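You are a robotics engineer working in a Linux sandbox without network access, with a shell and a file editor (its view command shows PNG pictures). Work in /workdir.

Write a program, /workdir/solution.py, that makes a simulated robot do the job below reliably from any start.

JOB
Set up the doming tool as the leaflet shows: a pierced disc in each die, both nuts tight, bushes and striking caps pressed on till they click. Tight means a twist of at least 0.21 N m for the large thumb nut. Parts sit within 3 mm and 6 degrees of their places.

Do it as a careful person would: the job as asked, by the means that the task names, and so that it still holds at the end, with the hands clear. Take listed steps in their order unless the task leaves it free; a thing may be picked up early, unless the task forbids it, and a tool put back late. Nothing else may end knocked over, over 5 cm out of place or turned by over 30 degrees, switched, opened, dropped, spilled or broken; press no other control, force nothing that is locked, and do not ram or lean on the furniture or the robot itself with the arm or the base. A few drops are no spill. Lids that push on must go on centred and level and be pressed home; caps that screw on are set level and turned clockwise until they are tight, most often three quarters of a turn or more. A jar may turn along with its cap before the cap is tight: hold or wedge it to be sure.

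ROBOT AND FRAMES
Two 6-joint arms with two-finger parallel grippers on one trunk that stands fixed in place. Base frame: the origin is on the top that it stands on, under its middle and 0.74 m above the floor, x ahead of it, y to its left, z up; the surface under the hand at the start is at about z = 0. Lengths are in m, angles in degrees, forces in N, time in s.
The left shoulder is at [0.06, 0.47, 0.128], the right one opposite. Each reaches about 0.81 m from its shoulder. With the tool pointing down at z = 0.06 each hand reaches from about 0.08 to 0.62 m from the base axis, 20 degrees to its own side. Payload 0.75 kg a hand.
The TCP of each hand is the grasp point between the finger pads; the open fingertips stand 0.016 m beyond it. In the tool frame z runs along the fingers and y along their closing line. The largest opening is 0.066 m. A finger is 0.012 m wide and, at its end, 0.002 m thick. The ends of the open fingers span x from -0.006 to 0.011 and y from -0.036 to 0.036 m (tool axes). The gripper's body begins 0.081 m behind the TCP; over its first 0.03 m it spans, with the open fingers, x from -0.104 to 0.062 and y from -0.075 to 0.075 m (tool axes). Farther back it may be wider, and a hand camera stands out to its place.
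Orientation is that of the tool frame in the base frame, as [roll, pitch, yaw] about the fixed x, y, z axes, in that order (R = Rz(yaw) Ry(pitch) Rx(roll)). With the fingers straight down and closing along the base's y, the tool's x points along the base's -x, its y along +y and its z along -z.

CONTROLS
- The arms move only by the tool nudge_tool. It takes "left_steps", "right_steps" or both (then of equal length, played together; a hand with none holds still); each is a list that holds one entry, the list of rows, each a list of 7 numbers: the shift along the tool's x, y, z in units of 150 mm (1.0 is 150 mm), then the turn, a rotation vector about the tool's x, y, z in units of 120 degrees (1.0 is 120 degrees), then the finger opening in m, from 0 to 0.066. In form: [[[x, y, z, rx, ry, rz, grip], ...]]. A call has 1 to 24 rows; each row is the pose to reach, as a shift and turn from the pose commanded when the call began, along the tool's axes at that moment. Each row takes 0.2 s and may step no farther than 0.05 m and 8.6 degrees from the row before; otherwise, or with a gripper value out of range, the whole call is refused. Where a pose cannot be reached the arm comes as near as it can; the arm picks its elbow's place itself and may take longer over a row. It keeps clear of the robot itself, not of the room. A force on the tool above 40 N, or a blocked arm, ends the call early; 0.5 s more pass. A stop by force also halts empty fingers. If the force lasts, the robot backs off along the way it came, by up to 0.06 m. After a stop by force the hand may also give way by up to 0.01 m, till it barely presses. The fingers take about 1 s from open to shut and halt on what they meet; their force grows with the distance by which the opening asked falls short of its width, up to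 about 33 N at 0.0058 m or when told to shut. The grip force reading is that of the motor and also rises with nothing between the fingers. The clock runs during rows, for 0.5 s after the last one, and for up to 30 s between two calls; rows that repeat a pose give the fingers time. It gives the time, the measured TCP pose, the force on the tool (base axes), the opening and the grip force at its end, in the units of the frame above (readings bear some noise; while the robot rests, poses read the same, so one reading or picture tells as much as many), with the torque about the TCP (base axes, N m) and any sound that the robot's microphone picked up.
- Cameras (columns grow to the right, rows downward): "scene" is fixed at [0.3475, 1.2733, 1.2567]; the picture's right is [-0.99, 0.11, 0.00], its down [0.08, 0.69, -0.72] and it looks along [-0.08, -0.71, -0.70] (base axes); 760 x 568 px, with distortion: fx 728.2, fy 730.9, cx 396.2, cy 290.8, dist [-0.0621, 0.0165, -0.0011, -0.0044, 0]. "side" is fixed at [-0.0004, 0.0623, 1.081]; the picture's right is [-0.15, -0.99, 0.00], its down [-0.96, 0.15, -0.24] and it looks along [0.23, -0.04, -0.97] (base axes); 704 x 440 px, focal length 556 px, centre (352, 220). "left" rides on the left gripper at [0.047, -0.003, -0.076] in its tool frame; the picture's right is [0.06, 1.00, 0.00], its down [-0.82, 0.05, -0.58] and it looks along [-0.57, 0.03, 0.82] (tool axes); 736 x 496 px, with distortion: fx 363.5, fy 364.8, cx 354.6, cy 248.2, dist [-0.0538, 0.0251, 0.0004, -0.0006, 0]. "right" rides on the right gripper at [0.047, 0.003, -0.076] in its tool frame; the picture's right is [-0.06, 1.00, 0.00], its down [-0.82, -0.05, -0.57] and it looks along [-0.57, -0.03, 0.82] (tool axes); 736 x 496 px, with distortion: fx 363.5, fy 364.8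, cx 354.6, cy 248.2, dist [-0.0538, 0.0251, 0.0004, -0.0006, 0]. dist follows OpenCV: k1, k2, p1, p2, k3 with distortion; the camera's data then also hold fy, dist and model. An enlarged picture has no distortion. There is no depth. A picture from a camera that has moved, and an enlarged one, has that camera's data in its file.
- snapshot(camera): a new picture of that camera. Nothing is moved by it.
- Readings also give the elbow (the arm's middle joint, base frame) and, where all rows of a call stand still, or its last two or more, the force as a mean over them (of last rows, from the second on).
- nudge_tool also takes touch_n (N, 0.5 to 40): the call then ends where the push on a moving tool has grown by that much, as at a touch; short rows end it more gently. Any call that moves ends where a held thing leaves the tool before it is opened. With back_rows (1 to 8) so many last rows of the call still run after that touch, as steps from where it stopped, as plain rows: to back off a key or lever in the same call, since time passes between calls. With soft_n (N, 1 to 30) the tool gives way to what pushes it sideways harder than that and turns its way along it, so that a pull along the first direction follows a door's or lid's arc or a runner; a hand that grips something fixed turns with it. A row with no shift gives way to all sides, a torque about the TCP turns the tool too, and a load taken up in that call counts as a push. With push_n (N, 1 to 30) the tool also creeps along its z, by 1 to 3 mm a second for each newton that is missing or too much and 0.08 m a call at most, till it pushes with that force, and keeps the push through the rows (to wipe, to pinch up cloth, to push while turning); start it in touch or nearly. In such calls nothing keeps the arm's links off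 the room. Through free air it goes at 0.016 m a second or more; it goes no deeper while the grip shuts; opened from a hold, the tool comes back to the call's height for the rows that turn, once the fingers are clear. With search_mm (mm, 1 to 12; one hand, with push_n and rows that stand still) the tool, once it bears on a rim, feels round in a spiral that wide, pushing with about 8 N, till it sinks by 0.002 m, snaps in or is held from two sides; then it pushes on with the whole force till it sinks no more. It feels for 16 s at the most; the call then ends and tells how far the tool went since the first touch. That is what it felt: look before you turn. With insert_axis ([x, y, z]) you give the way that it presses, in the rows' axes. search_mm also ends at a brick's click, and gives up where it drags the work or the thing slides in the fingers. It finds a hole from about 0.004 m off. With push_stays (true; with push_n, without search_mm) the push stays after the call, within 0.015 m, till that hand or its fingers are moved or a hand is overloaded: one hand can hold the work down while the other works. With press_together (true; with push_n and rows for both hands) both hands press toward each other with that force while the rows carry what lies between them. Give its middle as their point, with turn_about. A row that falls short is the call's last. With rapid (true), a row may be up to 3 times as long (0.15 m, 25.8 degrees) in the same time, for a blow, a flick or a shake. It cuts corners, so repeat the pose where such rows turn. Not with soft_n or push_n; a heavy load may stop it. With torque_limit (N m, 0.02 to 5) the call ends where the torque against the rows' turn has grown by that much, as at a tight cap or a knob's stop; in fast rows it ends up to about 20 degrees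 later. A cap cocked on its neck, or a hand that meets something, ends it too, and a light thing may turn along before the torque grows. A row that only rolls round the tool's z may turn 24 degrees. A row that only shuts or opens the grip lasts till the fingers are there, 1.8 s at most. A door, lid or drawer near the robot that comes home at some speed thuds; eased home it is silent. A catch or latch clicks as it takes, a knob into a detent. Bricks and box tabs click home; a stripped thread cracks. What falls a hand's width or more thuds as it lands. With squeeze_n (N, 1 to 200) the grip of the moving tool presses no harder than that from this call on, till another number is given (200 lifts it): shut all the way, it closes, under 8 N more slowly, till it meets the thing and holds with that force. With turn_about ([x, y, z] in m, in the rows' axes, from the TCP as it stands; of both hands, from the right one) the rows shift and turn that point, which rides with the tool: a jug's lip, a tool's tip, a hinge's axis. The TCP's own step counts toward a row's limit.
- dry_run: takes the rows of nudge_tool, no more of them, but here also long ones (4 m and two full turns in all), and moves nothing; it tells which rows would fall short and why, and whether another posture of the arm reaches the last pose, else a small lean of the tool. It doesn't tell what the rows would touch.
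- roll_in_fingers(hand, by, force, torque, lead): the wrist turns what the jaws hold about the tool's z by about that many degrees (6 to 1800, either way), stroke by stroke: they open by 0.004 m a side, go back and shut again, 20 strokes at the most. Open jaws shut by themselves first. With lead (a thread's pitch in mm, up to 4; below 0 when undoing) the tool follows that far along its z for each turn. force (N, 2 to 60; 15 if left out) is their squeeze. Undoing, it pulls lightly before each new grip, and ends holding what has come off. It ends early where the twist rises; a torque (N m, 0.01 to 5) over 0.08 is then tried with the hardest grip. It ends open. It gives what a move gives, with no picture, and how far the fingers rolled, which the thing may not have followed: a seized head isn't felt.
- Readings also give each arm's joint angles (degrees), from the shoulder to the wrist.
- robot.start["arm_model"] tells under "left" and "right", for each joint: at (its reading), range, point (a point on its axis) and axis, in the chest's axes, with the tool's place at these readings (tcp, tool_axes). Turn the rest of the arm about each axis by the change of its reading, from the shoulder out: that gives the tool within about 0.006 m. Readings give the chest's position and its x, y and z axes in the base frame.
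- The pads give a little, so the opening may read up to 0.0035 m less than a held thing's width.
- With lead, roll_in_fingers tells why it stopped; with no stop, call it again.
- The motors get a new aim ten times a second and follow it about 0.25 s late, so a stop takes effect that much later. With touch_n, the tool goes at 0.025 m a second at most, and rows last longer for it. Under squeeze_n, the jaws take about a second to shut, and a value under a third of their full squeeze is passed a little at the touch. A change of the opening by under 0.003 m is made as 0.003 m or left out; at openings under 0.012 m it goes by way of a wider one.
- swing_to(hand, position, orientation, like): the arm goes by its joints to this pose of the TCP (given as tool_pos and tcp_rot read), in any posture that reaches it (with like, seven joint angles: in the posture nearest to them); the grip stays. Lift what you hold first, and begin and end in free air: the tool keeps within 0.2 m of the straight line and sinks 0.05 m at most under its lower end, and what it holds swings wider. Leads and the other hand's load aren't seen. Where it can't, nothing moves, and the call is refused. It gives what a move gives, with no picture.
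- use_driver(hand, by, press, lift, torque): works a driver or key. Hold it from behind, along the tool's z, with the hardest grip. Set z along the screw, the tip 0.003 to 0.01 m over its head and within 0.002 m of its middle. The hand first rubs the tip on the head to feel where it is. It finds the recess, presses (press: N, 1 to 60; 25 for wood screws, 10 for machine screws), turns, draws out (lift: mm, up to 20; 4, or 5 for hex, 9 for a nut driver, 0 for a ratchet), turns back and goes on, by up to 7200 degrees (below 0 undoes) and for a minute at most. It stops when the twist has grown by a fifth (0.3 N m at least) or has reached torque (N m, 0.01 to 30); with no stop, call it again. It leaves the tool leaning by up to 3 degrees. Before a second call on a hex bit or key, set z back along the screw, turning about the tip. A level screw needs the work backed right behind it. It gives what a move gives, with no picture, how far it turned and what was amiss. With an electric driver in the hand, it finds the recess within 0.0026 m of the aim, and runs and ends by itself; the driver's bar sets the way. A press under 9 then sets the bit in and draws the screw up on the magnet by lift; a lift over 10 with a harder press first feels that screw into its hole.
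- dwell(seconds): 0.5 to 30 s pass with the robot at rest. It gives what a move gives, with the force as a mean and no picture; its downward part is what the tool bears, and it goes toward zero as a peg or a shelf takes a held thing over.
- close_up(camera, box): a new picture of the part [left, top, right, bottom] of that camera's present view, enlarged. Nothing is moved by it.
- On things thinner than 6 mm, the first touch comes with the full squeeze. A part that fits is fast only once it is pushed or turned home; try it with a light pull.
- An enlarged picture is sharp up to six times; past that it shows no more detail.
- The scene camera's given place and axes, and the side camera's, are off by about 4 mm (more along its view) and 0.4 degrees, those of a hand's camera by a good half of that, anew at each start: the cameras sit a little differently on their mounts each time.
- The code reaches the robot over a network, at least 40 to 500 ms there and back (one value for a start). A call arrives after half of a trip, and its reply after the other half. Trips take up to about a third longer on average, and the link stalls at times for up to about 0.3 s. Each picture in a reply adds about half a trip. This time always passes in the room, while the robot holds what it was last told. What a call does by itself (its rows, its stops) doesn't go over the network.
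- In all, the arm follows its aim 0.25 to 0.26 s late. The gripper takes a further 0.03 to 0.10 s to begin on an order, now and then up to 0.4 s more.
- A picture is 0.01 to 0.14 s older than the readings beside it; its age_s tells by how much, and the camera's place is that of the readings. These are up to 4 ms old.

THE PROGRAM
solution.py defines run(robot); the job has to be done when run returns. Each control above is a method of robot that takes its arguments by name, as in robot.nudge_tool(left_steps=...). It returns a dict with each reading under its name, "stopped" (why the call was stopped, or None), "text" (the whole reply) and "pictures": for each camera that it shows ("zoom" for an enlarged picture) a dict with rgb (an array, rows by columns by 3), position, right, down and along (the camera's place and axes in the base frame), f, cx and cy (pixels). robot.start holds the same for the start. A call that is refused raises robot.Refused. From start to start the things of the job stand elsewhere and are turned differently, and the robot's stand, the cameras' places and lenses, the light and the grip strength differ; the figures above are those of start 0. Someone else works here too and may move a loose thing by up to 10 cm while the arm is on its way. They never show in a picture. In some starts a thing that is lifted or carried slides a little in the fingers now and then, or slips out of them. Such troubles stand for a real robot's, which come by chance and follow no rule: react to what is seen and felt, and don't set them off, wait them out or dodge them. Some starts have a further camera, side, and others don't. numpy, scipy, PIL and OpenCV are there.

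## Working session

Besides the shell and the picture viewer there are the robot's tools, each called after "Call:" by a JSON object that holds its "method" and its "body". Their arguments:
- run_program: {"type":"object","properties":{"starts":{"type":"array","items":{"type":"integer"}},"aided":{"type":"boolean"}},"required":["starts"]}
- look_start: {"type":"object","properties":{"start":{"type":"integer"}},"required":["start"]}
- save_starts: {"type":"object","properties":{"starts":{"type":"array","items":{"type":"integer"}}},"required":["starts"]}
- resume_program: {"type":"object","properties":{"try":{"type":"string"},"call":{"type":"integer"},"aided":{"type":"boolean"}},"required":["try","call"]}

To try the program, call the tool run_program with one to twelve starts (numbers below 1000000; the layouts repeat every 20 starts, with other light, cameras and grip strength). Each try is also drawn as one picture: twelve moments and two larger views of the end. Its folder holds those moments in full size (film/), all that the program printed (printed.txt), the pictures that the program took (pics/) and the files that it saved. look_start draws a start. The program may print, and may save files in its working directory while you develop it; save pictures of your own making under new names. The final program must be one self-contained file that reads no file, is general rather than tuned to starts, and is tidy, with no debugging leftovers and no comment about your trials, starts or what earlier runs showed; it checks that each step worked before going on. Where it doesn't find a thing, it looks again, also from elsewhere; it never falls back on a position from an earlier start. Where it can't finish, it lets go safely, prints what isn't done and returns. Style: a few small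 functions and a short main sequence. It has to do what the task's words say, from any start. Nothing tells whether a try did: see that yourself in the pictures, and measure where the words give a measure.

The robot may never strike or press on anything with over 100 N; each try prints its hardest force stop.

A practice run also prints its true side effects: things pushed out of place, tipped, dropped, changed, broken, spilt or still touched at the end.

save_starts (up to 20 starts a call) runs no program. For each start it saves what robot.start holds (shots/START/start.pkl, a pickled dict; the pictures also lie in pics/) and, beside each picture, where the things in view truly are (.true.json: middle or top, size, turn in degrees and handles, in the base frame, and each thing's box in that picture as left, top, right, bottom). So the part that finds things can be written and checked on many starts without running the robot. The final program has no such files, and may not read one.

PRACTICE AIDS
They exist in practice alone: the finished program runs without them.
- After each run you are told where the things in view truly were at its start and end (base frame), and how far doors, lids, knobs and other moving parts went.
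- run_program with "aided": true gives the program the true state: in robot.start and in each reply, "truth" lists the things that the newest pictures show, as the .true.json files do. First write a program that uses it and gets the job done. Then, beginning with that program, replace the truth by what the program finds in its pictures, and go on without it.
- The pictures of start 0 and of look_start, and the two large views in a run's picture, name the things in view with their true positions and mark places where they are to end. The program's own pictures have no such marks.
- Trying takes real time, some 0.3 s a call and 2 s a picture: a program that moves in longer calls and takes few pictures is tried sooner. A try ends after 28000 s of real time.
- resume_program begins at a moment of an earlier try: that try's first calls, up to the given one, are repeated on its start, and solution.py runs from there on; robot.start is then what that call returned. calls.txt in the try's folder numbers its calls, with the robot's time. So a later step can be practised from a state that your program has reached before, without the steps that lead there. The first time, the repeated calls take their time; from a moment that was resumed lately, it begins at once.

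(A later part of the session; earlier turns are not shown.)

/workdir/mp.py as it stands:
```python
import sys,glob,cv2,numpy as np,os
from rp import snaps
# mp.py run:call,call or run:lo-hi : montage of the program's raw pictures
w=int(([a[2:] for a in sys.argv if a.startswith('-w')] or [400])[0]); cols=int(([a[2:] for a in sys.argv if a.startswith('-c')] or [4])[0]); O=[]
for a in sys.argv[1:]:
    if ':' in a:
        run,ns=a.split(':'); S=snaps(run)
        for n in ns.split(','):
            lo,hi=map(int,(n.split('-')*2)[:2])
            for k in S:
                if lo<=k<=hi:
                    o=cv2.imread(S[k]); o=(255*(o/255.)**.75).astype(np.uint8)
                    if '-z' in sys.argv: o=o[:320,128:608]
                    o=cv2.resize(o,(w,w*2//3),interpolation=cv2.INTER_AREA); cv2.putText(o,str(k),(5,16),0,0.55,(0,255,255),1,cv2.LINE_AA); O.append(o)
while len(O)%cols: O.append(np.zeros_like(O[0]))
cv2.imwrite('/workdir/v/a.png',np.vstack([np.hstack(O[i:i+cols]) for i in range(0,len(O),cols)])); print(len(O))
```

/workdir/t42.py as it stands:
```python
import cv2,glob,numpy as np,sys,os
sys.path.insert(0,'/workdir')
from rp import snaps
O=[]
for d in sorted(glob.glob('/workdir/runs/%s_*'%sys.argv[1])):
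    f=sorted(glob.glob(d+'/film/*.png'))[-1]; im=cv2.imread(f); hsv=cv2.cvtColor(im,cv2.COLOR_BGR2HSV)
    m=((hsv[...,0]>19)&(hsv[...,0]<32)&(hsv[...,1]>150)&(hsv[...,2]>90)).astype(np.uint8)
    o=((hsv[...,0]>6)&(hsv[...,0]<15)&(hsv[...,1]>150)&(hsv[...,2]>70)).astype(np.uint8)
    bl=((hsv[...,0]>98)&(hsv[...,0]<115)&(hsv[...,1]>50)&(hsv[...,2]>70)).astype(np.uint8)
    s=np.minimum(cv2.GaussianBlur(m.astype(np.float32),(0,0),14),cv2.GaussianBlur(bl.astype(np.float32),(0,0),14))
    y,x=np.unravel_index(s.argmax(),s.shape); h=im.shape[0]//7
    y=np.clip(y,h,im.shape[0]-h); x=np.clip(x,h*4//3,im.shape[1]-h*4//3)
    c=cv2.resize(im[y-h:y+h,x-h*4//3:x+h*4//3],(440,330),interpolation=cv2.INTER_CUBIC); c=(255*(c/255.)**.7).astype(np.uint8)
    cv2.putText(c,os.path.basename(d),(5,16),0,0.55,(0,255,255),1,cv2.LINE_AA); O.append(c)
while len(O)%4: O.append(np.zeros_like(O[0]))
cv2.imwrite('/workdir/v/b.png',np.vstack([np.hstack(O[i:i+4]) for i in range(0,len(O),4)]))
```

Call:
{"method": "run_program", "body": {"starts": [228,229,230,231,232,233,234,235,236,237,238,239]}}

```text
start 228: the program ran to its end; ended at 1233 s after 735 calls; force stops 0; side effects: none; picture: runs/055_start228/film.png
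truly, at the start (base frame, m): die bolster middle [0.322, -0.038, 0.046], turned -13.0 degrees; guide plate middle [0.345, -0.405, 0.026], turned 0.0 degrees; cup die middle [0.437, 0.258, 0.024], turned -40.0 degrees; pierced disc middle [0.35, 0.305, 0.024], turned -90.0 degrees; post sleeve middle [0.289, 0.124, 0.03], turned 135.0 degrees; thick washer middle [0.285, 0.315, 0.021], turned -90.0 degrees; doming punch middle [0.432, -0.143, 0.018], turned -177.0 degrees; cup die middle [0.43, 0.178, 0.024], turned -90.0 degrees; pierced disc middle [0.35, 0.23, 0.024], turned -90.0 degrees; post sleeve middle [0.278, 0.275, 0.03], turned -109.0 degrees; thick washer middle [0.285, 0.2, 0.021], turned -90.0 degrees; doming punch middle [0.433, -0.32, 0.044], turned -90.0 degrees; large thumb nut middle [0.224, 0.147, 0.017], turned -52.0 degrees; guide bush middle [0.345, -0.185, 0.016], turned -93.0 degrees; striking cap middle [0.246, -0.242, 0.019], turned -25.0 degrees; large thumb nut middle [0.372, 0.108, 0.009], turned 15.0 degrees
truly, at the end (base frame, m): die bolster middle [0.322, -0.038, 0.046], turned -13.0 degrees; guide plate middle [0.322, -0.038, 0.065], turned -14.0 degrees; cup die middle [0.356, -0.047, 0.033], turned -37.0 degrees; pierced disc middle [0.357, -0.047, 0.046], turned -115.0 degrees; post sleeve middle [0.417, -0.061, 0.039], turned 75.0 degrees; thick washer middle [0.226, -0.015, 0.072], turned -132.0 degrees; doming punch middle [0.357, -0.047, 0.082], turned -177.0 degrees; cup die middle [0.287, -0.029, 0.033], turned -103.0 degrees; pierced disc middle [0.287, -0.029, 0.046], turned -58.0 degrees; post sleeve middle [0.227, -0.016, 0.039], turned -122.0 degrees; thick washer middle [0.417, -0.061, 0.072], turned 61.0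 degrees; doming punch middle [0.287, -0.029, 0.082], turned -43.0 degrees; large thumb nut middle [0.227, -0.015, 0.081], turned 172.0 degrees; guide bush middle [0.357, -0.047, 0.071], turned -149.0 degrees; striking cap middle [0.357, -0.047, 0.118], turned -8.0 degrees; large thumb nut middle [0.417, -0.061, 0.081], turned -25.0 degrees

start 229: the program ran to its end; ended at 1088 s after 711 calls; force stops 0; side effects: none; picture: runs/055_start229/film.png
truly, at the start (base frame, m): die bolster middle [0.24, 0.047, 0.046], turned 34.0 degrees; guide plate middle [0.274, -0.305, 0.026], turned -7.0 degrees; cup die middle [0.38, 0.382, 0.024], turned -90.0 degrees; pierced disc middle [0.3, 0.405, 0.024], turned -90.0 degrees; post sleeve middle [0.149, 0.203, 0.011], turned -43.0 degrees; thick washer middle [0.235, 0.415, 0.021], turned -90.0 degrees; doming punch middle [0.381, -0.146, 0.044], turned -97.0 degrees; cup die middle [0.38, 0.278, 0.024], turned -90.0 degrees; pierced disc middle [0.3, 0.33, 0.024], turned -90.0 degrees; post sleeve middle [0.382, 0.204, 0.021], turned 37.0 degrees; thick washer middle [0.235, 0.3, 0.021], turned -90.0 degrees; doming punch middle [0.371, -0.231, 0.044], turned -97.0 degrees; large thumb nut middle [0.204, 0.351, 0.017], turned 143.0 degrees; guide bush middle [0.303, -0.107, 0.02], turned 2.0 degrees; striking cap middle [0.198, -0.117, 0.019], turned 94.0 degrees; large thumb nut middle [0.281, 0.277, 0.017], turned -91.0 degrees
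truly, at the end (base frame, m): die bolster middle [0.24, 0.047, 0.046], turned 34.0 degrees; guide plate middle [0.239, 0.047, 0.065], turned 34.0 degrees; cup die middle [0.21, 0.027, 0.033], turned -165.0 degrees; pierced disc middle [0.21, 0.027, 0.046], turned -176.0 degrees; post sleeve middle [0.158, -0.007, 0.039], turned -133.0 degrees; thick washer middle [0.158, -0.008, 0.072], turned -147.0 degrees; doming punch middle [0.209, 0.026, 0.082], turned -61.0 degrees; cup die middle [0.269, 0.067, 0.033], turned -161.0 degrees; pierced disc middle [0.269, 0.067, 0.046], turned -100.0 degrees; post sleeve middle [0.32, 0.102, 0.039], turned 74.0 degrees; thick washer middle [0.321, 0.102, 0.072], turned -104.0 degrees; doming punch middle [0.27, 0.066, 0.082], turned -77.0 degrees; large thumb nut middle [0.321, 0.101, 0.081], turned 67.0 degrees; guide bush middle [0.269, 0.067, 0.071], turned 4.0 degrees; striking cap middle [0.27, 0.066, 0.118], turned 112.0 degrees; large thumb nut middle [0.158, -0.008, 0.081], turned -139.0 degrees

start 230: the program ran to its end; ended at 1195 s after 775 calls; force stops 0; side effects: none; picture: runs/055_start230/film.png
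truly, at the start (base frame, m): die bolster middle [0.3, -0.14, 0.046], turned -90.0 degrees; guide plate middle [0.345, -0.505, 0.026], turned 0.0 degrees; cup die middle [0.433, 0.154, 0.024], turned 95.0 degrees; pierced disc middle [0.35, 0.205, 0.024], turned -90.0 degrees; post sleeve middle [0.287, 0.143, 0.03], turned -177.0 degrees; thick washer middle [0.285, 0.215, 0.021], turned -90.0 degrees; doming punch middle [0.433, -0.335, 0.044], turned -90.0 degrees; cup die middle [0.421, 0.038, 0.024], turned 153.0 degrees; pierced disc middle [0.35, 0.13, 0.024], turned -90.0 degrees; post sleeve middle [0.262, 0.029, 0.03], turned 156.0 degrees; thick washer middle [0.285, 0.1, 0.021], turned -90.0 degrees; doming punch middle [0.433, -0.42, 0.044], turned -90.0 degrees; large thumb nut middle [0.224, 0.201, 0.017], turned -5.0 degrees; guide bush middle [0.312, -0.349, 0.02], turned -13.0 degrees; striking cap middle [0.221, -0.286, 0.015], turned -150.0 degrees; large thumb nut middle [0.243, 0.08, 0.017], turned -90.0 degrees
truly, at the end (base frame, m): die bolster middle [0.3, -0.14, 0.046], turned -90.0 degrees; guide plate middle [0.3, -0.139, 0.065], turned 90.0 degrees; cup die middle [0.3, -0.175, 0.033], turned 48.0 degrees; pierced disc middle [0.3, -0.176, 0.046], turned -31.0 degrees; post sleeve middle [0.299, -0.238, 0.039], turned -155.0 degrees; thick washer middle [0.3, -0.042, 0.072], turned -108.0 degrees; doming punch middle [0.3, -0.103, 0.082], turned -45.0 degrees; cup die middle [0.3, -0.103, 0.033], turned 138.0 degrees; pierced disc middle [0.3, -0.104, 0.046], turned -105.0 degrees; post sleeve middle [0.3, -0.041, 0.039], turned 142.0 degrees; thick washer middle [0.3, -0.238, 0.072], turned 94.0 degrees; doming punch middle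 [0.3, -0.176, 0.082], turned -60.0 degrees; large thumb nut middle [0.3, -0.238, 0.081], turned -64.0 degrees; guide bush middle [0.3, -0.175, 0.071], turned 3.0 degrees; striking cap middle [0.3, -0.175, 0.12], turned -179.0 degrees; large thumb nut middle [0.3, -0.042, 0.081], turned -130.0 degrees

start 231: the program ran to its end; ended at 1273 s after 837 calls; force stops 0; side effects: none; picture: runs/055_start231/film.png
truly, at the start (base frame, m): die bolster middle [0.27, -0.089, 0.046], turned -100.0 degrees; guide plate middle [0.345, -0.455, 0.026], turned 0.0 degrees; cup die middle [0.425, 0.283, 0.024], turned 52.0 degrees; pierced disc middle [0.35, 0.255, 0.024], turned -90.0 degrees; post sleeve middle [0.41, 0.043, 0.011], turned 173.0 degrees; thick washer middle [0.285, 0.265, 0.021], turned -90.0 degrees; doming punch middle [0.443, -0.191, 0.018], turned 0.0 degrees; cup die middle [0.43, 0.128, 0.024], turned -90.0 degrees; pierced disc middle [0.35, 0.18, 0.024], turned -90.0 degrees; post sleeve middle [0.288, 0.071, 0.03], turned -115.0 degrees; thick washer middle [0.285, 0.15, 0.021], turned -90.0 degrees; doming punch middle [0.433, -0.37, 0.044], turned -90.0 degrees; large thumb nut middle [0.235, 0.248, 0.017], turned -59.0 degrees; guide bush middle [0.345, -0.285, 0.02], turned -90.0 degrees; striking cap middle [0.239, -0.307, 0.019], turned 62.0 degrees; large thumb nut middle [0.243, 0.13, 0.017], turned -90.0 degrees
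truly, at the end (base frame, m): die bolster middle [0.27, -0.089, 0.046], turned -100.0 degrees; guide plate middle [0.27, -0.089, 0.065], turned 80.0 degrees; cup die middle [0.263, -0.124, 0.033], turned 42.0 degrees; pierced disc middle [0.277, -0.053, 0.046], turned -116.0 degrees; post sleeve middle [0.252, -0.185, 0.039], turned -106.0 degrees; thick washer middle [0.287, 0.008, 0.072], turned -119.0 degrees; doming punch middle [0.263, -0.125, 0.082], turned -86.0 degrees; cup die middle [0.277, -0.053, 0.033], turned -11.0 degrees; pierced disc middle [0.263, -0.124, 0.046], turned -103.0 degrees; post sleeve middle [0.287, 0.007, 0.039], turned -126.0 degrees; thick washer middle [0.253, -0.185, 0.072], turned -72.0 degrees; doming punch middle [0.276, -0.053, 0.082], turned -40.0 degrees; large thumb nut middle [0.253, -0.185, 0.081], turned -113.0 degrees; guide bush middle [0.263, -0.124, 0.071], turned -55.0 degrees; striking cap middle [0.263, -0.125, 0.118], turned 95.0 degrees; large thumb nut middle [0.287, 0.008, 0.081], turned -127.0 degrees
punch: stopped in row 5 (right hand): the held thing left the tool; the commanded pose is now the measured one

start 232: the program ran to its end; ended at 1140 s after 732 calls; force stops 0; side effects: none; picture: runs/055_start232/film.png
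truly, at the start (base frame, m): die bolster middle [0.233, -0.096, 0.046], turned -89.0 degrees; guide plate middle [0.299, -0.468, 0.026], turned 2.0 degrees; cup die middle [0.381, 0.207, 0.024], turned 75.0 degrees; pierced disc middle [0.3, 0.255, 0.024], turned -90.0 degrees; post sleeve middle [0.199, 0.04, 0.021], turned 12.0 degrees; thick washer middle [0.235, 0.265, 0.021], turned -90.0 degrees; doming punch middle [0.381, -0.295, 0.044], turned -88.0 degrees; cup die middle [0.38, 0.128, 0.024], turned -90.0 degrees; pierced disc middle [0.3, 0.18, 0.024], turned -90.0 degrees; post sleeve middle [0.326, 0.111, 0.03], turned -176.0 degrees; thick washer middle [0.235, 0.15, 0.021], turned -90.0 degrees; doming punch middle [0.384, -0.38, 0.044], turned -88.0 degrees; large thumb nut middle [0.296, 0.06, 0.009], turned -83.0 degrees; guide bush middle [0.303, -0.275, 0.02], turned 101.0 degrees; striking cap middle [0.194, -0.319, 0.019], turned 3.0 degrees; large thumb nut middle [0.181, 0.199, 0.017], turned 157.0 degrees
truly, at the end (base frame, m): die bolster middle [0.233, -0.096, 0.046], turned -89.0 degrees; guide plate middle [0.232, -0.096, 0.065], turned 90.0 degrees; cup die middle [0.232, -0.06, 0.033], turned 74.0 degrees; pierced disc middle [0.233, -0.131, 0.046], turned -89.0 degrees; post sleeve middle [0.234, -0.194, 0.039], turned 121.0 degrees; thick washer middle [0.234, -0.194, 0.072], turned -75.0 degrees; doming punch middle [0.233, -0.132, 0.082], turned -58.0 degrees; cup die middle [0.233, -0.132, 0.033], turned -61.0 degrees; pierced disc middle [0.232, -0.059, 0.046], turned 164.0 degrees; post sleeve middle [0.232, 0.002, 0.039], turned 168.0 degrees; thick washer middle [0.231, 0.002, 0.072], turned -103.0 degrees; doming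 punch middle [0.233, -0.06, 0.082], turned -27.0 degrees; large thumb nut middle [0.234, -0.194, 0.081], turned -115.0 degrees; guide bush middle [0.233, -0.132, 0.071], turned 131.0 degrees; striking cap middle [0.233, -0.132, 0.118], turned 18.0 degrees; large thumb nut middle [0.232, 0.002, 0.081], turned 117.0 degrees
bush: stopped in row 5 (right hand): the held thing left the tool; the commanded pose is now the measured one

start 233: the program ran to its end; ended at 1222 s after 741 calls; force stops 0; side effects: none; picture: runs/055_start233/film.png
truly, at the start (base frame, m): die bolster middle [0.319, -0.143, 0.046], turned 34.0 degrees; guide plate middle [0.351, -0.506, 0.026], turned 1.0 degrees; cup die middle [0.415, 0.157, 0.024], turned 174.0 degrees; pierced disc middle [0.35, 0.205, 0.024], turned -90.0 degrees; post sleeve middle [0.42, 0.218, 0.03], turned 131.0 degrees; thick washer middle [0.285, 0.215, 0.021], turned -90.0 degrees; doming punch middle [0.436, -0.335, 0.044], turned -89.0 degrees; cup die middle [0.431, 0.035, 0.024], turned -21.0 degrees; pierced disc middle [0.35, 0.13, 0.024], turned -90.0 degrees; post sleeve middle [0.223, 0.049, 0.03], turned -43.0 degrees; thick washer middle [0.285, 0.1, 0.021], turned -90.0 degrees; doming punch middle [0.437, -0.42, 0.044], turned -89.0 degrees; large thumb nut middle [0.246, 0.153, 0.017], turned 72.0 degrees; guide bush middle [0.348, -0.336, 0.02], turned -89.0 degrees; striking cap middle [0.263, -0.338, 0.019], turned -89.0 degrees; large thumb nut middle [0.306, 0.002, 0.008], turned -127.0 degrees
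truly, at the end (base frame, m): die bolster middle [0.319, -0.143, 0.046], turned 34.0 degrees; guide plate middle [0.318, -0.142, 0.065], turned 34.0 degrees; cup die middle [0.289, -0.163, 0.033], turned 116.0 degrees; pierced disc middle [0.289, -0.164, 0.046], turned -71.0 degrees; post sleeve middle [0.238, -0.199, 0.039], turned 80.0 degrees; thick washer middle [0.238, -0.197, 0.072], turned -68.0 degrees; doming punch middle [0.348, -0.122, 0.082], turned -55.0 degrees; cup die middle [0.348, -0.122, 0.033], turned -2.0 degrees; pierced disc middle [0.347, -0.122, 0.046], turned -66.0 degrees; post sleeve middle [0.4, -0.087, 0.039], turned -69.0 degrees; thick washer middle [0.4, -0.087, 0.072], turned 144.0 degrees; doming punch middle [0.289, -0.163, 0.082], turned -40.0 degrees; large thumb nut middle [0.238, -0.198, 0.081], turned -158.0 degrees; guide bush middle [0.289, -0.163, 0.071], turned -70.0 degrees; striking cap middle [0.348, -0.122, 0.118], turned -70.0 degrees; large thumb nut middle [0.4, -0.087, 0.081], turned 131.0 degrees

start 234: the program ran to its end; ended at 1016 s after 717 calls; force stops 0; side effects: none; picture: runs/055_start234/film.png
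truly, at the start (base frame, m): die bolster middle [0.231, 0.006, 0.046], turned 3.0 degrees; guide plate middle [0.276, -0.4, 0.026], turned -4.0 degrees; cup die middle [0.368, 0.234, 0.024], turned 166.0 degrees; pierced disc middle [0.3, 0.305, 0.024], turned -90.0 degrees; post sleeve middle [0.36, 0.174, 0.03], turned 80.0 degrees; thick washer middle [0.235, 0.315, 0.021], turned -90.0 degrees; doming punch middle [0.383, -0.147, 0.018], turned -5.0 degrees; cup die middle [0.366, 0.104, 0.021], turned -107.0 degrees; pierced disc middle [0.3, 0.23, 0.024], turned -90.0 degrees; post sleeve middle [0.248, 0.25, 0.03], turned -103.0 degrees; thick washer middle [0.235, 0.2, 0.021], turned -90.0 degrees; doming punch middle [0.369, -0.321, 0.044], turned -94.0 degrees; large thumb nut middle [0.208, 0.125, 0.017], turned 84.0 degrees; guide bush middle [0.287, -0.231, 0.02], turned -94.0 degrees; striking cap middle [0.201, -0.196, 0.019], turned 63.0 degrees; large thumb nut middle [0.27, 0.148, 0.017], turned -45.0 degrees
truly, at the end (base frame, m): die bolster middle [0.231, 0.006, 0.046], turned 3.0 degrees; guide plate middle [0.23, 0.007, 0.065], turned 3.0 degrees; cup die middle [0.266, 0.008, 0.033], turned -176.0 degrees; pierced disc middle [0.195, 0.005, 0.046], turned -116.0 degrees; post sleeve middle [0.328, 0.012, 0.039], turned 83.0 degrees; thick washer middle [0.133, 0.001, 0.072], turned -136.0 degrees; doming punch middle [0.195, 0.004, 0.082], turned 19.0 degrees; cup die middle [0.195, 0.004, 0.033], turned -30.0 degrees; pierced disc middle [0.266, 0.008, 0.046], turned -88.0 degrees; post sleeve middle [0.132, 0.001, 0.039], turned -97.0 degrees; thick washer middle [0.328, 0.012, 0.072], turned -86.0 degrees; doming punch middle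 [0.266, 0.008, 0.082], turned -60.0 degrees; large thumb nut middle [0.328, 0.012, 0.081], turned 115.0 degrees; guide bush middle [0.194, 0.005, 0.071], turned -75.0 degrees; striking cap middle [0.195, 0.004, 0.118], turned 81.0 degrees; large thumb nut middle [0.133, 0.001, 0.081], turned -127.0 degrees

start 235: the program ran to its end; ended at 1292 s after 872 calls; force stops 0; side effects: none; picture: runs/055_start235/film.png
truly, at the start (base frame, m): die bolster middle [0.319, -0.089, 0.046], turned 32.0 degrees; guide plate middle [0.325, -0.466, 0.026], turned 1.0 degrees; cup die middle [0.43, 0.232, 0.024], turned -90.0 degrees; pierced disc middle [0.35, 0.255, 0.024], turned -90.0 degrees; post sleeve middle [0.353, 0.125, 0.03], turned -11.0 degrees; thick washer middle [0.285, 0.265, 0.021], turned -90.0 degrees; doming punch middle [0.41, -0.294, 0.044], turned -89.0 degrees; cup die middle [0.43, 0.128, 0.024], turned -90.0 degrees; pierced disc middle [0.35, 0.18, 0.024], turned -90.0 degrees; post sleeve middle [0.428, 0.034, 0.011], turned -2.0 degrees; thick washer middle [0.285, 0.15, 0.021], turned -90.0 degrees; doming punch middle [0.411, -0.379, 0.044], turned -89.0 degrees; large thumb nut middle [0.256, 0.211, 0.017], turned 14.0 degrees; guide bush middle [0.346, -0.301, 0.02], turned -87.0 degrees; striking cap middle [0.237, -0.298, 0.019], turned -89.0 degrees; large thumb nut middle [0.243, 0.13, 0.017], turned -90.0 degrees
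truly, at the end (base frame, m): die bolster middle [0.319, -0.089, 0.046], turned 32.0 degrees; guide plate middle [0.319, -0.088, 0.065], turned 32.0 degrees; cup die middle [0.288, -0.107, 0.033], turned -118.0 degrees; pierced disc middle [0.349, -0.069, 0.046], turned -92.0 degrees; post sleeve middle [0.402, -0.036, 0.039], turned -7.0 degrees; thick washer middle [0.235, -0.14, 0.072], turned 38.0 degrees; doming punch middle [0.35, -0.069, 0.082], turned -71.0 degrees; cup die middle [0.349, -0.07, 0.033], turned -44.0 degrees; pierced disc middle [0.288, -0.108, 0.046], turned -130.0 degrees; post sleeve middle [0.235, -0.141, 0.039], turned 88.0 degrees; thick washer middle [0.401, -0.037, 0.072], turned -60.0 degrees; doming punch middle [0.288, -0.107, 0.082], turned -43.0 degrees; large thumb nut middle [0.235, -0.14, 0.081], turned -64.0 degrees; guide bush middle [0.288, -0.107, 0.071], turned -56.0 degrees; striking cap middle [0.288, -0.107, 0.118], turned -73.0 degrees; large thumb nut middle [0.402, -0.037, 0.081], turned -87.0 degrees
sleeve: it can't be set down as it is held
nut: stopped in row 5 (right hand): the held thing left the tool; the commanded pose is now the measured one

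start 236: the program ran to its end; ended at 1377 s after 840 calls; force stops 0; side effects: none; picture: runs/055_start236/film.png
truly, at the start (base frame, m): die bolster middle [0.325, -0.077, 0.046], turned -17.0 degrees; guide plate middle [0.326, -0.455, 0.026], turned -7.0 degrees; cup die middle [0.43, 0.205, 0.024], turned -22.0 degrees; pierced disc middle [0.35, 0.255, 0.024], turned -90.0 degrees; post sleeve middle [0.225, 0.181, 0.03], turned -159.0 degrees; thick washer middle [0.285, 0.265, 0.021], turned -90.0 degrees; doming punch middle [0.435, -0.203, 0.018], turned -5.0 degrees; cup die middle [0.402, 0.091, 0.024], turned -42.0 degrees; pierced disc middle [0.35, 0.18, 0.024], turned -90.0 degrees; post sleeve middle [0.247, 0.085, 0.03], turned -7.0 degrees; thick washer middle [0.285, 0.15, 0.021], turned -90.0 degrees; doming punch middle [0.423, -0.381, 0.044], turned -97.0 degrees; large thumb nut middle [0.437, 0.28, 0.017], turned -180.0 degrees; guide bush middle [0.346, -0.286, 0.02], turned -97.0 degrees; striking cap middle [0.29, -0.248, 0.019], turned -83.0 degrees; large thumb nut middle [0.326, 0.06, 0.009], turned -91.0 degrees
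truly, at the end (base frame, m): die bolster middle [0.325, -0.078, 0.046], turned -17.0 degrees; guide plate middle [0.325, -0.078, 0.065], turned -18.0 degrees; cup die middle [0.359, -0.088, 0.033], turned -5.0 degrees; pierced disc middle [0.291, -0.067, 0.046], turned -106.0 degrees; post sleeve middle [0.232, -0.048, 0.039], turned 109.0 degrees; thick washer middle [0.231, -0.048, 0.072], turned 149.0 degrees; doming punch middle [0.359, -0.088, 0.082], turned -77.0 degrees; cup die middle [0.291, -0.067, 0.033], turned -30.0 degrees; pierced disc middle [0.359, -0.089, 0.046], turned -95.0 degrees; post sleeve middle [0.419, -0.107, 0.039], turned -45.0 degrees; thick washer middle [0.418, -0.107, 0.072], turned -118.0 degrees; doming punch middle [0.291, -0.067, 0.082], turned -54.0 degrees; large thumb nut middle [0.232, -0.048, 0.081], turned 50.0 degrees; guide bush middle [0.359, -0.088, 0.071], turned -100.0 degrees; striking cap middle [0.359, -0.089, 0.118], turned -85.0 degrees; large thumb nut middle [0.419, -0.107, 0.081], turned -120.0 degrees
die: stopped in row 4 (left hand): the held thing left the tool; the commanded pose is now the measured one
punch: stopped in row 9 (right hand): the held thing left the tool; the commanded pose is now the measured one

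start 237: the program ran to its end; ended at 1345 s after 716 calls; force stops 0; side effects: none; picture: runs/055_start237/film.png
truly, at the start (base frame, m): die bolster middle [0.332, -0.084, 0.046], turned 177.0 degrees; guide plate middle [0.336, -0.516, 0.026], turned 5.0 degrees; cup die middle [0.43, 0.182, 0.024], turned -90.0 degrees; pierced disc middle [0.35, 0.205, 0.024], turned -90.0 degrees; post sleeve middle [0.243, 0.16, 0.03], turned 64.0 degrees; thick washer middle [0.285, 0.215, 0.021], turned -90.0 degrees; doming punch middle [0.409, -0.285, 0.035], turned 1.0 degrees; cup die middle [0.43, 0.078, 0.024], turned -90.0 degrees; pierced disc middle [0.35, 0.13, 0.024], turned -90.0 degrees; post sleeve middle [0.351, 0.053, 0.03], turned 175.0 degrees; thick washer middle [0.285, 0.1, 0.021], turned -90.0 degrees; doming punch middle [0.417, -0.424, 0.044], turned -85.0 degrees; large thumb nut middle [0.231, 0.232, 0.017], turned 72.0 degrees; guide bush middle [0.323, -0.347, 0.02], turned -85.0 degrees; striking cap middle [0.252, -0.308, 0.016], turned -75.0 degrees; large thumb nut middle [0.231, 0.012, 0.012], turned 77.0 degrees
truly, at the end (base frame, m): die bolster middle [0.332, -0.084, 0.046], turned 177.0 degrees; guide plate middle [0.332, -0.084, 0.065], turned -2.0 degrees; cup die middle [0.368, -0.086, 0.033], turned 117.0 degrees; pierced disc middle [0.368, -0.086, 0.046], turned -96.0 degrees; post sleeve middle [0.43, -0.089, 0.039], turned 17.0 degrees; thick washer middle [0.431, -0.089, 0.072], turned -64.0 degrees; doming punch middle [0.297, -0.083, 0.082], turned 28.0 degrees; cup die middle [0.296, -0.082, 0.033], turned -64.0 degrees; pierced disc middle [0.296, -0.082, 0.046], turned 42.0 degrees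; post sleeve middle [0.235, -0.079, 0.039], turned 177.0 degrees; thick washer middle [0.235, -0.08, 0.072], turned -89.0 degrees; doming punch middle [0.368, -0.086, 0.082], turned -44.0 degrees; large thumb nut middle [0.234, -0.08, 0.081], turned 67.0 degrees; guide bush middle [0.296, -0.083, 0.071], turned -61.0 degrees; striking cap middle [0.368, -0.086, 0.118], turned -110.0 degrees; large thumb nut middle [0.43, -0.089, 0.081], turned 101.0 degrees

start 238: the program ran to its end; ended at 1336 s after 743 calls; force stops 0; side effects: none; picture: runs/055_start238/film.png
truly, at the start (base frame, m): die bolster middle [0.229, -0.081, 0.046], turned 35.0 degrees; guide plate middle [0.295, -0.405, 0.026], turned 0.0 degrees; cup die middle [0.388, 0.341, 0.024], turned 114.0 degrees; pierced disc middle [0.306, 0.311, 0.024], turned -94.0 degrees; post sleeve middle [0.257, 0.155, 0.03], turned 49.0 degrees; thick washer middle [0.241, 0.324, 0.021], turned -94.0 degrees; doming punch middle [0.383, -0.235, 0.044], turned -90.0 degrees; cup die middle [0.374, 0.126, 0.024], turned 98.0 degrees; pierced disc middle [0.301, 0.236, 0.024], turned -94.0 degrees; post sleeve middle [0.25, 0.256, 0.03], turned 11.0 degrees; thick washer middle [0.234, 0.21, 0.021], turned -94.0 degrees; doming punch middle [0.383, -0.32, 0.044], turned -90.0 degrees; large thumb nut middle [0.192, 0.244, 0.017], turned 149.0 degrees; guide bush middle [0.295, -0.235, 0.02], turned -90.0 degrees; striking cap middle [0.21, -0.235, 0.019], turned -90.0 degrees; large thumb nut middle [0.191, 0.192, 0.017], turned -94.0 degrees
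truly, at the end (base frame, m): die bolster middle [0.229, -0.08, 0.046], turned 35.0 degrees; guide plate middle [0.229, -0.08, 0.065], turned 35.0 degrees; cup die middle [0.2, -0.101, 0.033], turned -32.0 degrees; pierced disc middle [0.258, -0.06, 0.046], turned -103.0 degrees; post sleeve middle [0.31, -0.024, 0.039], turned 113.0 degrees; thick washer middle [0.309, -0.024, 0.072], turned -51.0 degrees; doming punch middle [0.258, -0.059, 0.082], turned -55.0 degrees; cup die middle [0.259, -0.06, 0.033], turned 133.0 degrees; pierced disc middle [0.2, -0.1, 0.046], turned -133.0 degrees; post sleeve middle [0.149, -0.137, 0.039], turned -30.0 degrees; thick washer middle [0.15, -0.138, 0.072], turned -89.0 degrees; doming punch middle [0.2, -0.101, 0.082], turned -69.0 degrees; large thumb nut middle [0.309, -0.024, 0.081], turned 105.0 degrees; guide bush middle [0.2, -0.101, 0.071], turned -54.0 degrees; striking cap middle [0.258, -0.059, 0.118], turned -85.0 degrees; large thumb nut middle [0.149, -0.137, 0.081], turned 130.0 degrees
bush: it isn't where it should be

start 239: the program ran to its end; ended at 1264 s after 781 calls; force stops 0; side effects: none; picture: runs/055_start239/film.png
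truly, at the start (base frame, m): die bolster middle [0.3, -0.049, 0.046], turned 11.0 degrees; guide plate middle [0.324, -0.482, 0.026], turned -6.0 degrees; cup die middle [0.421, 0.283, 0.024], turned -165.0 degrees; pierced disc middle [0.35, 0.255, 0.024], turned -90.0 degrees; post sleeve middle [0.336, 0.115, 0.03], turned -8.0 degrees; thick washer middle [0.285, 0.265, 0.021], turned -90.0 degrees; doming punch middle [0.418, -0.238, 0.035], turned -27.0 degrees; cup die middle [0.43, 0.128, 0.024], turned -90.0 degrees; pierced disc middle [0.35, 0.18, 0.024], turned -90.0 degrees; post sleeve middle [0.33, 0.04, 0.011], turned -177.0 degrees; thick washer middle [0.285, 0.15, 0.021], turned -90.0 degrees; doming punch middle [0.42, -0.407, 0.044], turned -96.0 degrees; large thumb nut middle [0.223, 0.229, 0.017], turned 165.0 degrees; guide bush middle [0.344, -0.272, 0.018], turned 24.0 degrees; striking cap middle [0.235, -0.29, 0.019], turned 14.0 degrees; large thumb nut middle [0.228, 0.094, 0.017], turned -45.0 degrees
truly, at the end (base frame, m): die bolster middle [0.299, -0.048, 0.046], turned 10.0 degrees; guide plate middle [0.299, -0.047, 0.065], turned 10.0 degrees; cup die middle [0.335, -0.042, 0.033], turned -155.0 degrees; pierced disc middle [0.263, -0.054, 0.046], turned -140.0 degrees; post sleeve middle [0.396, -0.032, 0.039], turned -27.0 degrees; thick washer middle [0.202, -0.065, 0.072], turned -131.0 degrees; doming punch middle [0.335, -0.041, 0.082], turned -5.0 degrees; cup die middle [0.263, -0.054, 0.033], turned -34.0 degrees; pierced disc middle [0.335, -0.042, 0.046], turned -101.0 degrees; post sleeve middle [0.202, -0.064, 0.039], turned 33.0 degrees; thick washer middle [0.396, -0.031, 0.072], turned -124.0 degrees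; doming punch middle [0.263, -0.053, 0.082], turned -41.0 degrees; large thumb nut middle [0.203, -0.064, 0.081], turned 83.0 degrees; guide bush middle [0.264, -0.053, 0.071], turned 18.0 degrees; striking cap middle [0.335, -0.041, 0.118], turned 23.0 degrees; large thumb nut middle [0.396, -0.031, 0.081], turned 157.0 degrees
die: stopped in row 4 (left hand): the held thing left the tool; the commanded pose is now the measured one
bush: it isn't where it should be
```

```bash
cd /workdir; python3 t42.py 055; grep -l -i "snap\b\|click" runs/0[45]*/printed.txt | head -3; cat lg.sh; ls runs | tr '\n' ' '; tail -c 2500 runs/051_start120/printed.txt
```

```text
runs/049_start115/printed.txt
#!/bin/bash
# lg.sh RUN : short logs
for d in /workdir/runs/$1_*; do echo "--- $(basename $d) $(tail -n 2 $d/printed.txt 2>/dev/null | cut -c1-200 | tr '\n' ' ')"; grep -v -E " (bare|check|hand|assembly|grip|stroke|lowered|press|leg|seat) |checkpoint|HEARD" $d/log.txt | sed -E 's/found .*MISSING/found MISSING/; s/found [a-z]{3}\[.*/found/' | cut -c1-${2:-170}; echo "snaps $(grep -c snap $d/log.txt) lowerings $(grep -c lowered $d/log.txt) stagings $(grep -c STAGE $d/log.txt) slid $(grep -c SLID $d/log.txt)"; done
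008_start0 008_start10 008_start5 009_start1 009_start11 009_start12 009_start13 009_start14 009_start2 009_start3 009_start4 009_start6 009_start7 009_start8 009_start9 030_start0 030_start13 030_start2 030_start5 031_start0 032_start1 032_start13 032_start2 032_start3 033_start3 034_start13 035_start10 035_start11 035_start3 035_start4 035_start6 035_start7 035_start8 035_start9 036_start9 037_start7 038_start7 039_start7 040_start29 040_start32 040_start34 040_start35 040_start36 040_start37 040_start38 040_start39 041_start39 042_start39 043_start20 043_start21 043_start35 043_start38 043_start39 043_start55 043_start58 043_start59 044_start42 044_start43 044_start44 044_start45 044_start46 044_start47 044_start48 044_start49 044_start50 044_start51 044_start52 044_start53 045_start62 045_start65 045_start68 045_start70 046_start60 046_start61 046_start64 046_start67 046_start74 046_start76 047_start76 048_start84 048_start87 048_start92 048_start97 049_start112 049_start113 049_start114 049_start115 049_start116 049_start117 049_start118 049_start119 049_start120 049_start121 049_start122 049_start123 050_start104 050_start114 051_start120 051_start124 051_start125 051_start126 051_start127 051_start128 051_start129 051_start130 051_start131 051_start135 051_start140 051_start154 052_start131 053_start204 053_start205 053_start206 053_start207 053_start208 053_start209 053_start210 053_start211 053_start212 053_start213 053_start214 053_start215 054_start216 054_start217 054_start218 054_start219 054_start220 054_start221 054_start222 054_start223 054_start224 054_start225 054_start226 054_start227 055_start228 055_start229 055_start230 055_start231 055_start232 055_start233 055_start234 055_start235 055_start236 055_start237 055_start238 055_start239 
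```

View /workdir/v/b.png

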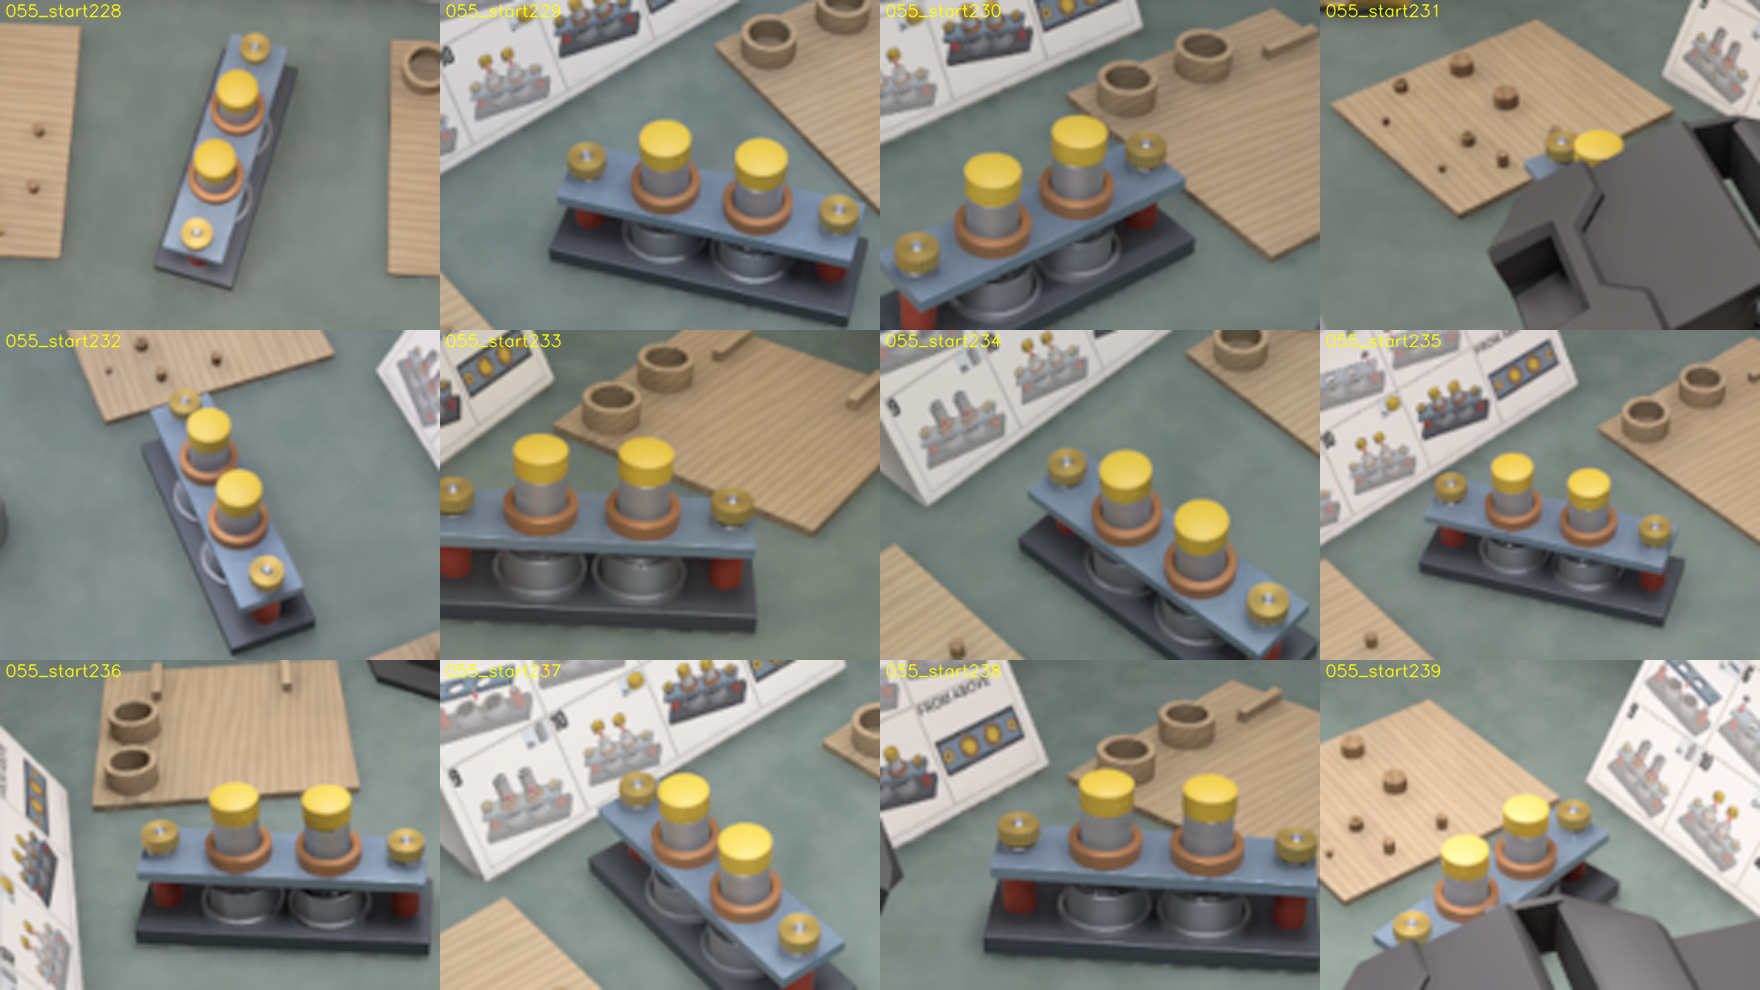

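```bash
cd /workdir; python3 mp.py 055_start231:790-837 055_start230:715-775 -c5 -w360; awk '{d=$2-p; p=$2; if (NR>700) printf "%s:%s:%.1f ",$1,substr($4,1,4),d}' runs/055_start230/calls.txt; echo; for d in runs/051_* runs/04[4-8]_*; do [ -f $d/log.txt ] && echo "$d snaps $(grep -c snap $d/log.txt)"; done | tr '\n' ';'; echo; grep -h -B3 -A1 snap runs/051_start120/log.txt | cut -c1-220 | tail -24
```

```text
20
701:nudg:1.0 702:nudg:1.1 703:nudg:1.1 704:nudg:1.0 705:nudg:1.6 706:snap:0.2 707:nudg:3.0 708:nudg:2.1 709:snap:0.1 710:nudg:2.0 711:nudg:1.1 712:nudg:1.0 713:nudg:1.1 714:nudg:1.0 715:nudg:1.6 716:nudg:1.7 717:nudg:3.6 718:nudg:1.1 719:snap:0.1 720:nudg:1.5 721:snap:0.2 722:nudg:1.4 723:nudg:1.1 724:nudg:1.0 725:nudg:1.1 726:nudg:1.0 727:nudg:1.3 728:nudg:1.1 729:nudg:1.0 730:nudg:1.0 731:nudg:1.7 732:snap:0.2 733:nudg:2.4 734:nudg:1.1 735:snap:0.1 736:nudg:1.4 737:nudg:1.0 738:nudg:1.1 739:nudg:1.2 740:nudg:1.5 741:nudg:1.4 742:nudg:1.5 743:nudg:1.5 744:nudg:3.4 745:nudg:2.1 746:snap:0.1 747:nudg:2.0 748:nudg:1.1 749:nudg:1.0 750:nudg:1.3 751:nudg:1.6 752:nudg:3.1 753:nudg:1.0 754:snap:0.2 755:nudg:1.4 756:snap:0.2 757:nudg:1.2 758:nudg:1.1 759:nudg:1.0 760:nudg:1.1 761:nudg:1.0 762:nudg:1.1 763:nudg:1.0 764:nudg:1.7 765:snap:0.1 766:nudg:2.9 767:nudg:1.0 768:snap:0.2 769:nudg:1.3 770:nudg:1.1 771:nudg:1.1 772:nudg:1.2 773:nudg:1.5 774:nudg:3.4 775:nudg:1.1 
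runs/051_start120 snaps 4;runs/051_start124 snaps 4;runs/051_start125 snaps 4;runs/051_start126 snaps 4;runs/051_start127 snaps 4;runs/051_start128 snaps 4;runs/051_start129 snaps 4;runs/051_start130 snaps 4;runs/051_start131 snaps 2;runs/051_start135 snaps 4;runs/051_start140 snaps 4;runs/051_start154 snaps 4;runs/044_start42 snaps 4;runs/044_start43 snaps 4;runs/044_start44 snaps 4;runs/044_start45 snaps 4;runs/044_start46 snaps 4;runs/044_start47 snaps 3;runs/044_start48 snaps 4;runs/044_start49 snaps 4;runs/044_start50 snaps 4;runs/044_start51 snaps 2;runs/044_start52 snaps 0;runs/044_start53 snaps 4;runs/045_start62 snaps 4;runs/045_start65 snaps 4;runs/045_start68 snaps 3;runs/045_start70 snaps 4;runs/046_start60 snaps 4;runs/046_start61 snaps 4;runs/046_start64 snaps 4;runs/046_start67 snaps 4;runs/046_start74 snaps 4;runs/046_start76 snaps 0;runs/047_start76 snaps 0;runs/048_start84 snaps 0;runs/048_start87 snaps 4;runs/048_start92 snaps 0;runs/048_start97 snaps 0;
  577  935s l  press  [1.1 0.2 1.3]10 43.9
  578  936s l  press  [1.2 0.1 1.1]15 43.9
  579  938s l  press  [1.0 0.0 1.2]17 43.9
   HEARD 580 snap
  580  939s l  press  [1.0 0.2 0.4]22 43.5
--
  617  988s r  press  [0.3 0.3 0.2]12 44.2
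  618  990s r  press  [0.4 0.3 0.1]17 44.2
  619  992s r  press  [0.6 0.3 -0.1]23 44.2
   HEARD 620 snap
  620  993s r  press  [0.3 -0.0 -1.0]24 43.9
--
  770 1235s l  press  [-0.3 -1.2 5.7]13 12.4
  771 1236s l  press  [-0.4 -1.1 5.4]14 12.4
  772 1238s l  press  [-0.8 0.2 5.1]18 12.4
   HEARD 773 snap
  773 1239s l  press  [-1.2 -0.2 4.7]17 12.6
--
  802 1278s r cap check [1.1 -0.2 0.3][-0.5 -1.5 0.2] 1.23
  806 1283s r  press  [1.3 1.9 4.3]15 11.5
  807 1284s r  press  [0.6 1.4 4.2]15 11.5
   HEARD 808 snap
  808 1286s r  press  [0.1 0.4 3.3]19 11.5
```

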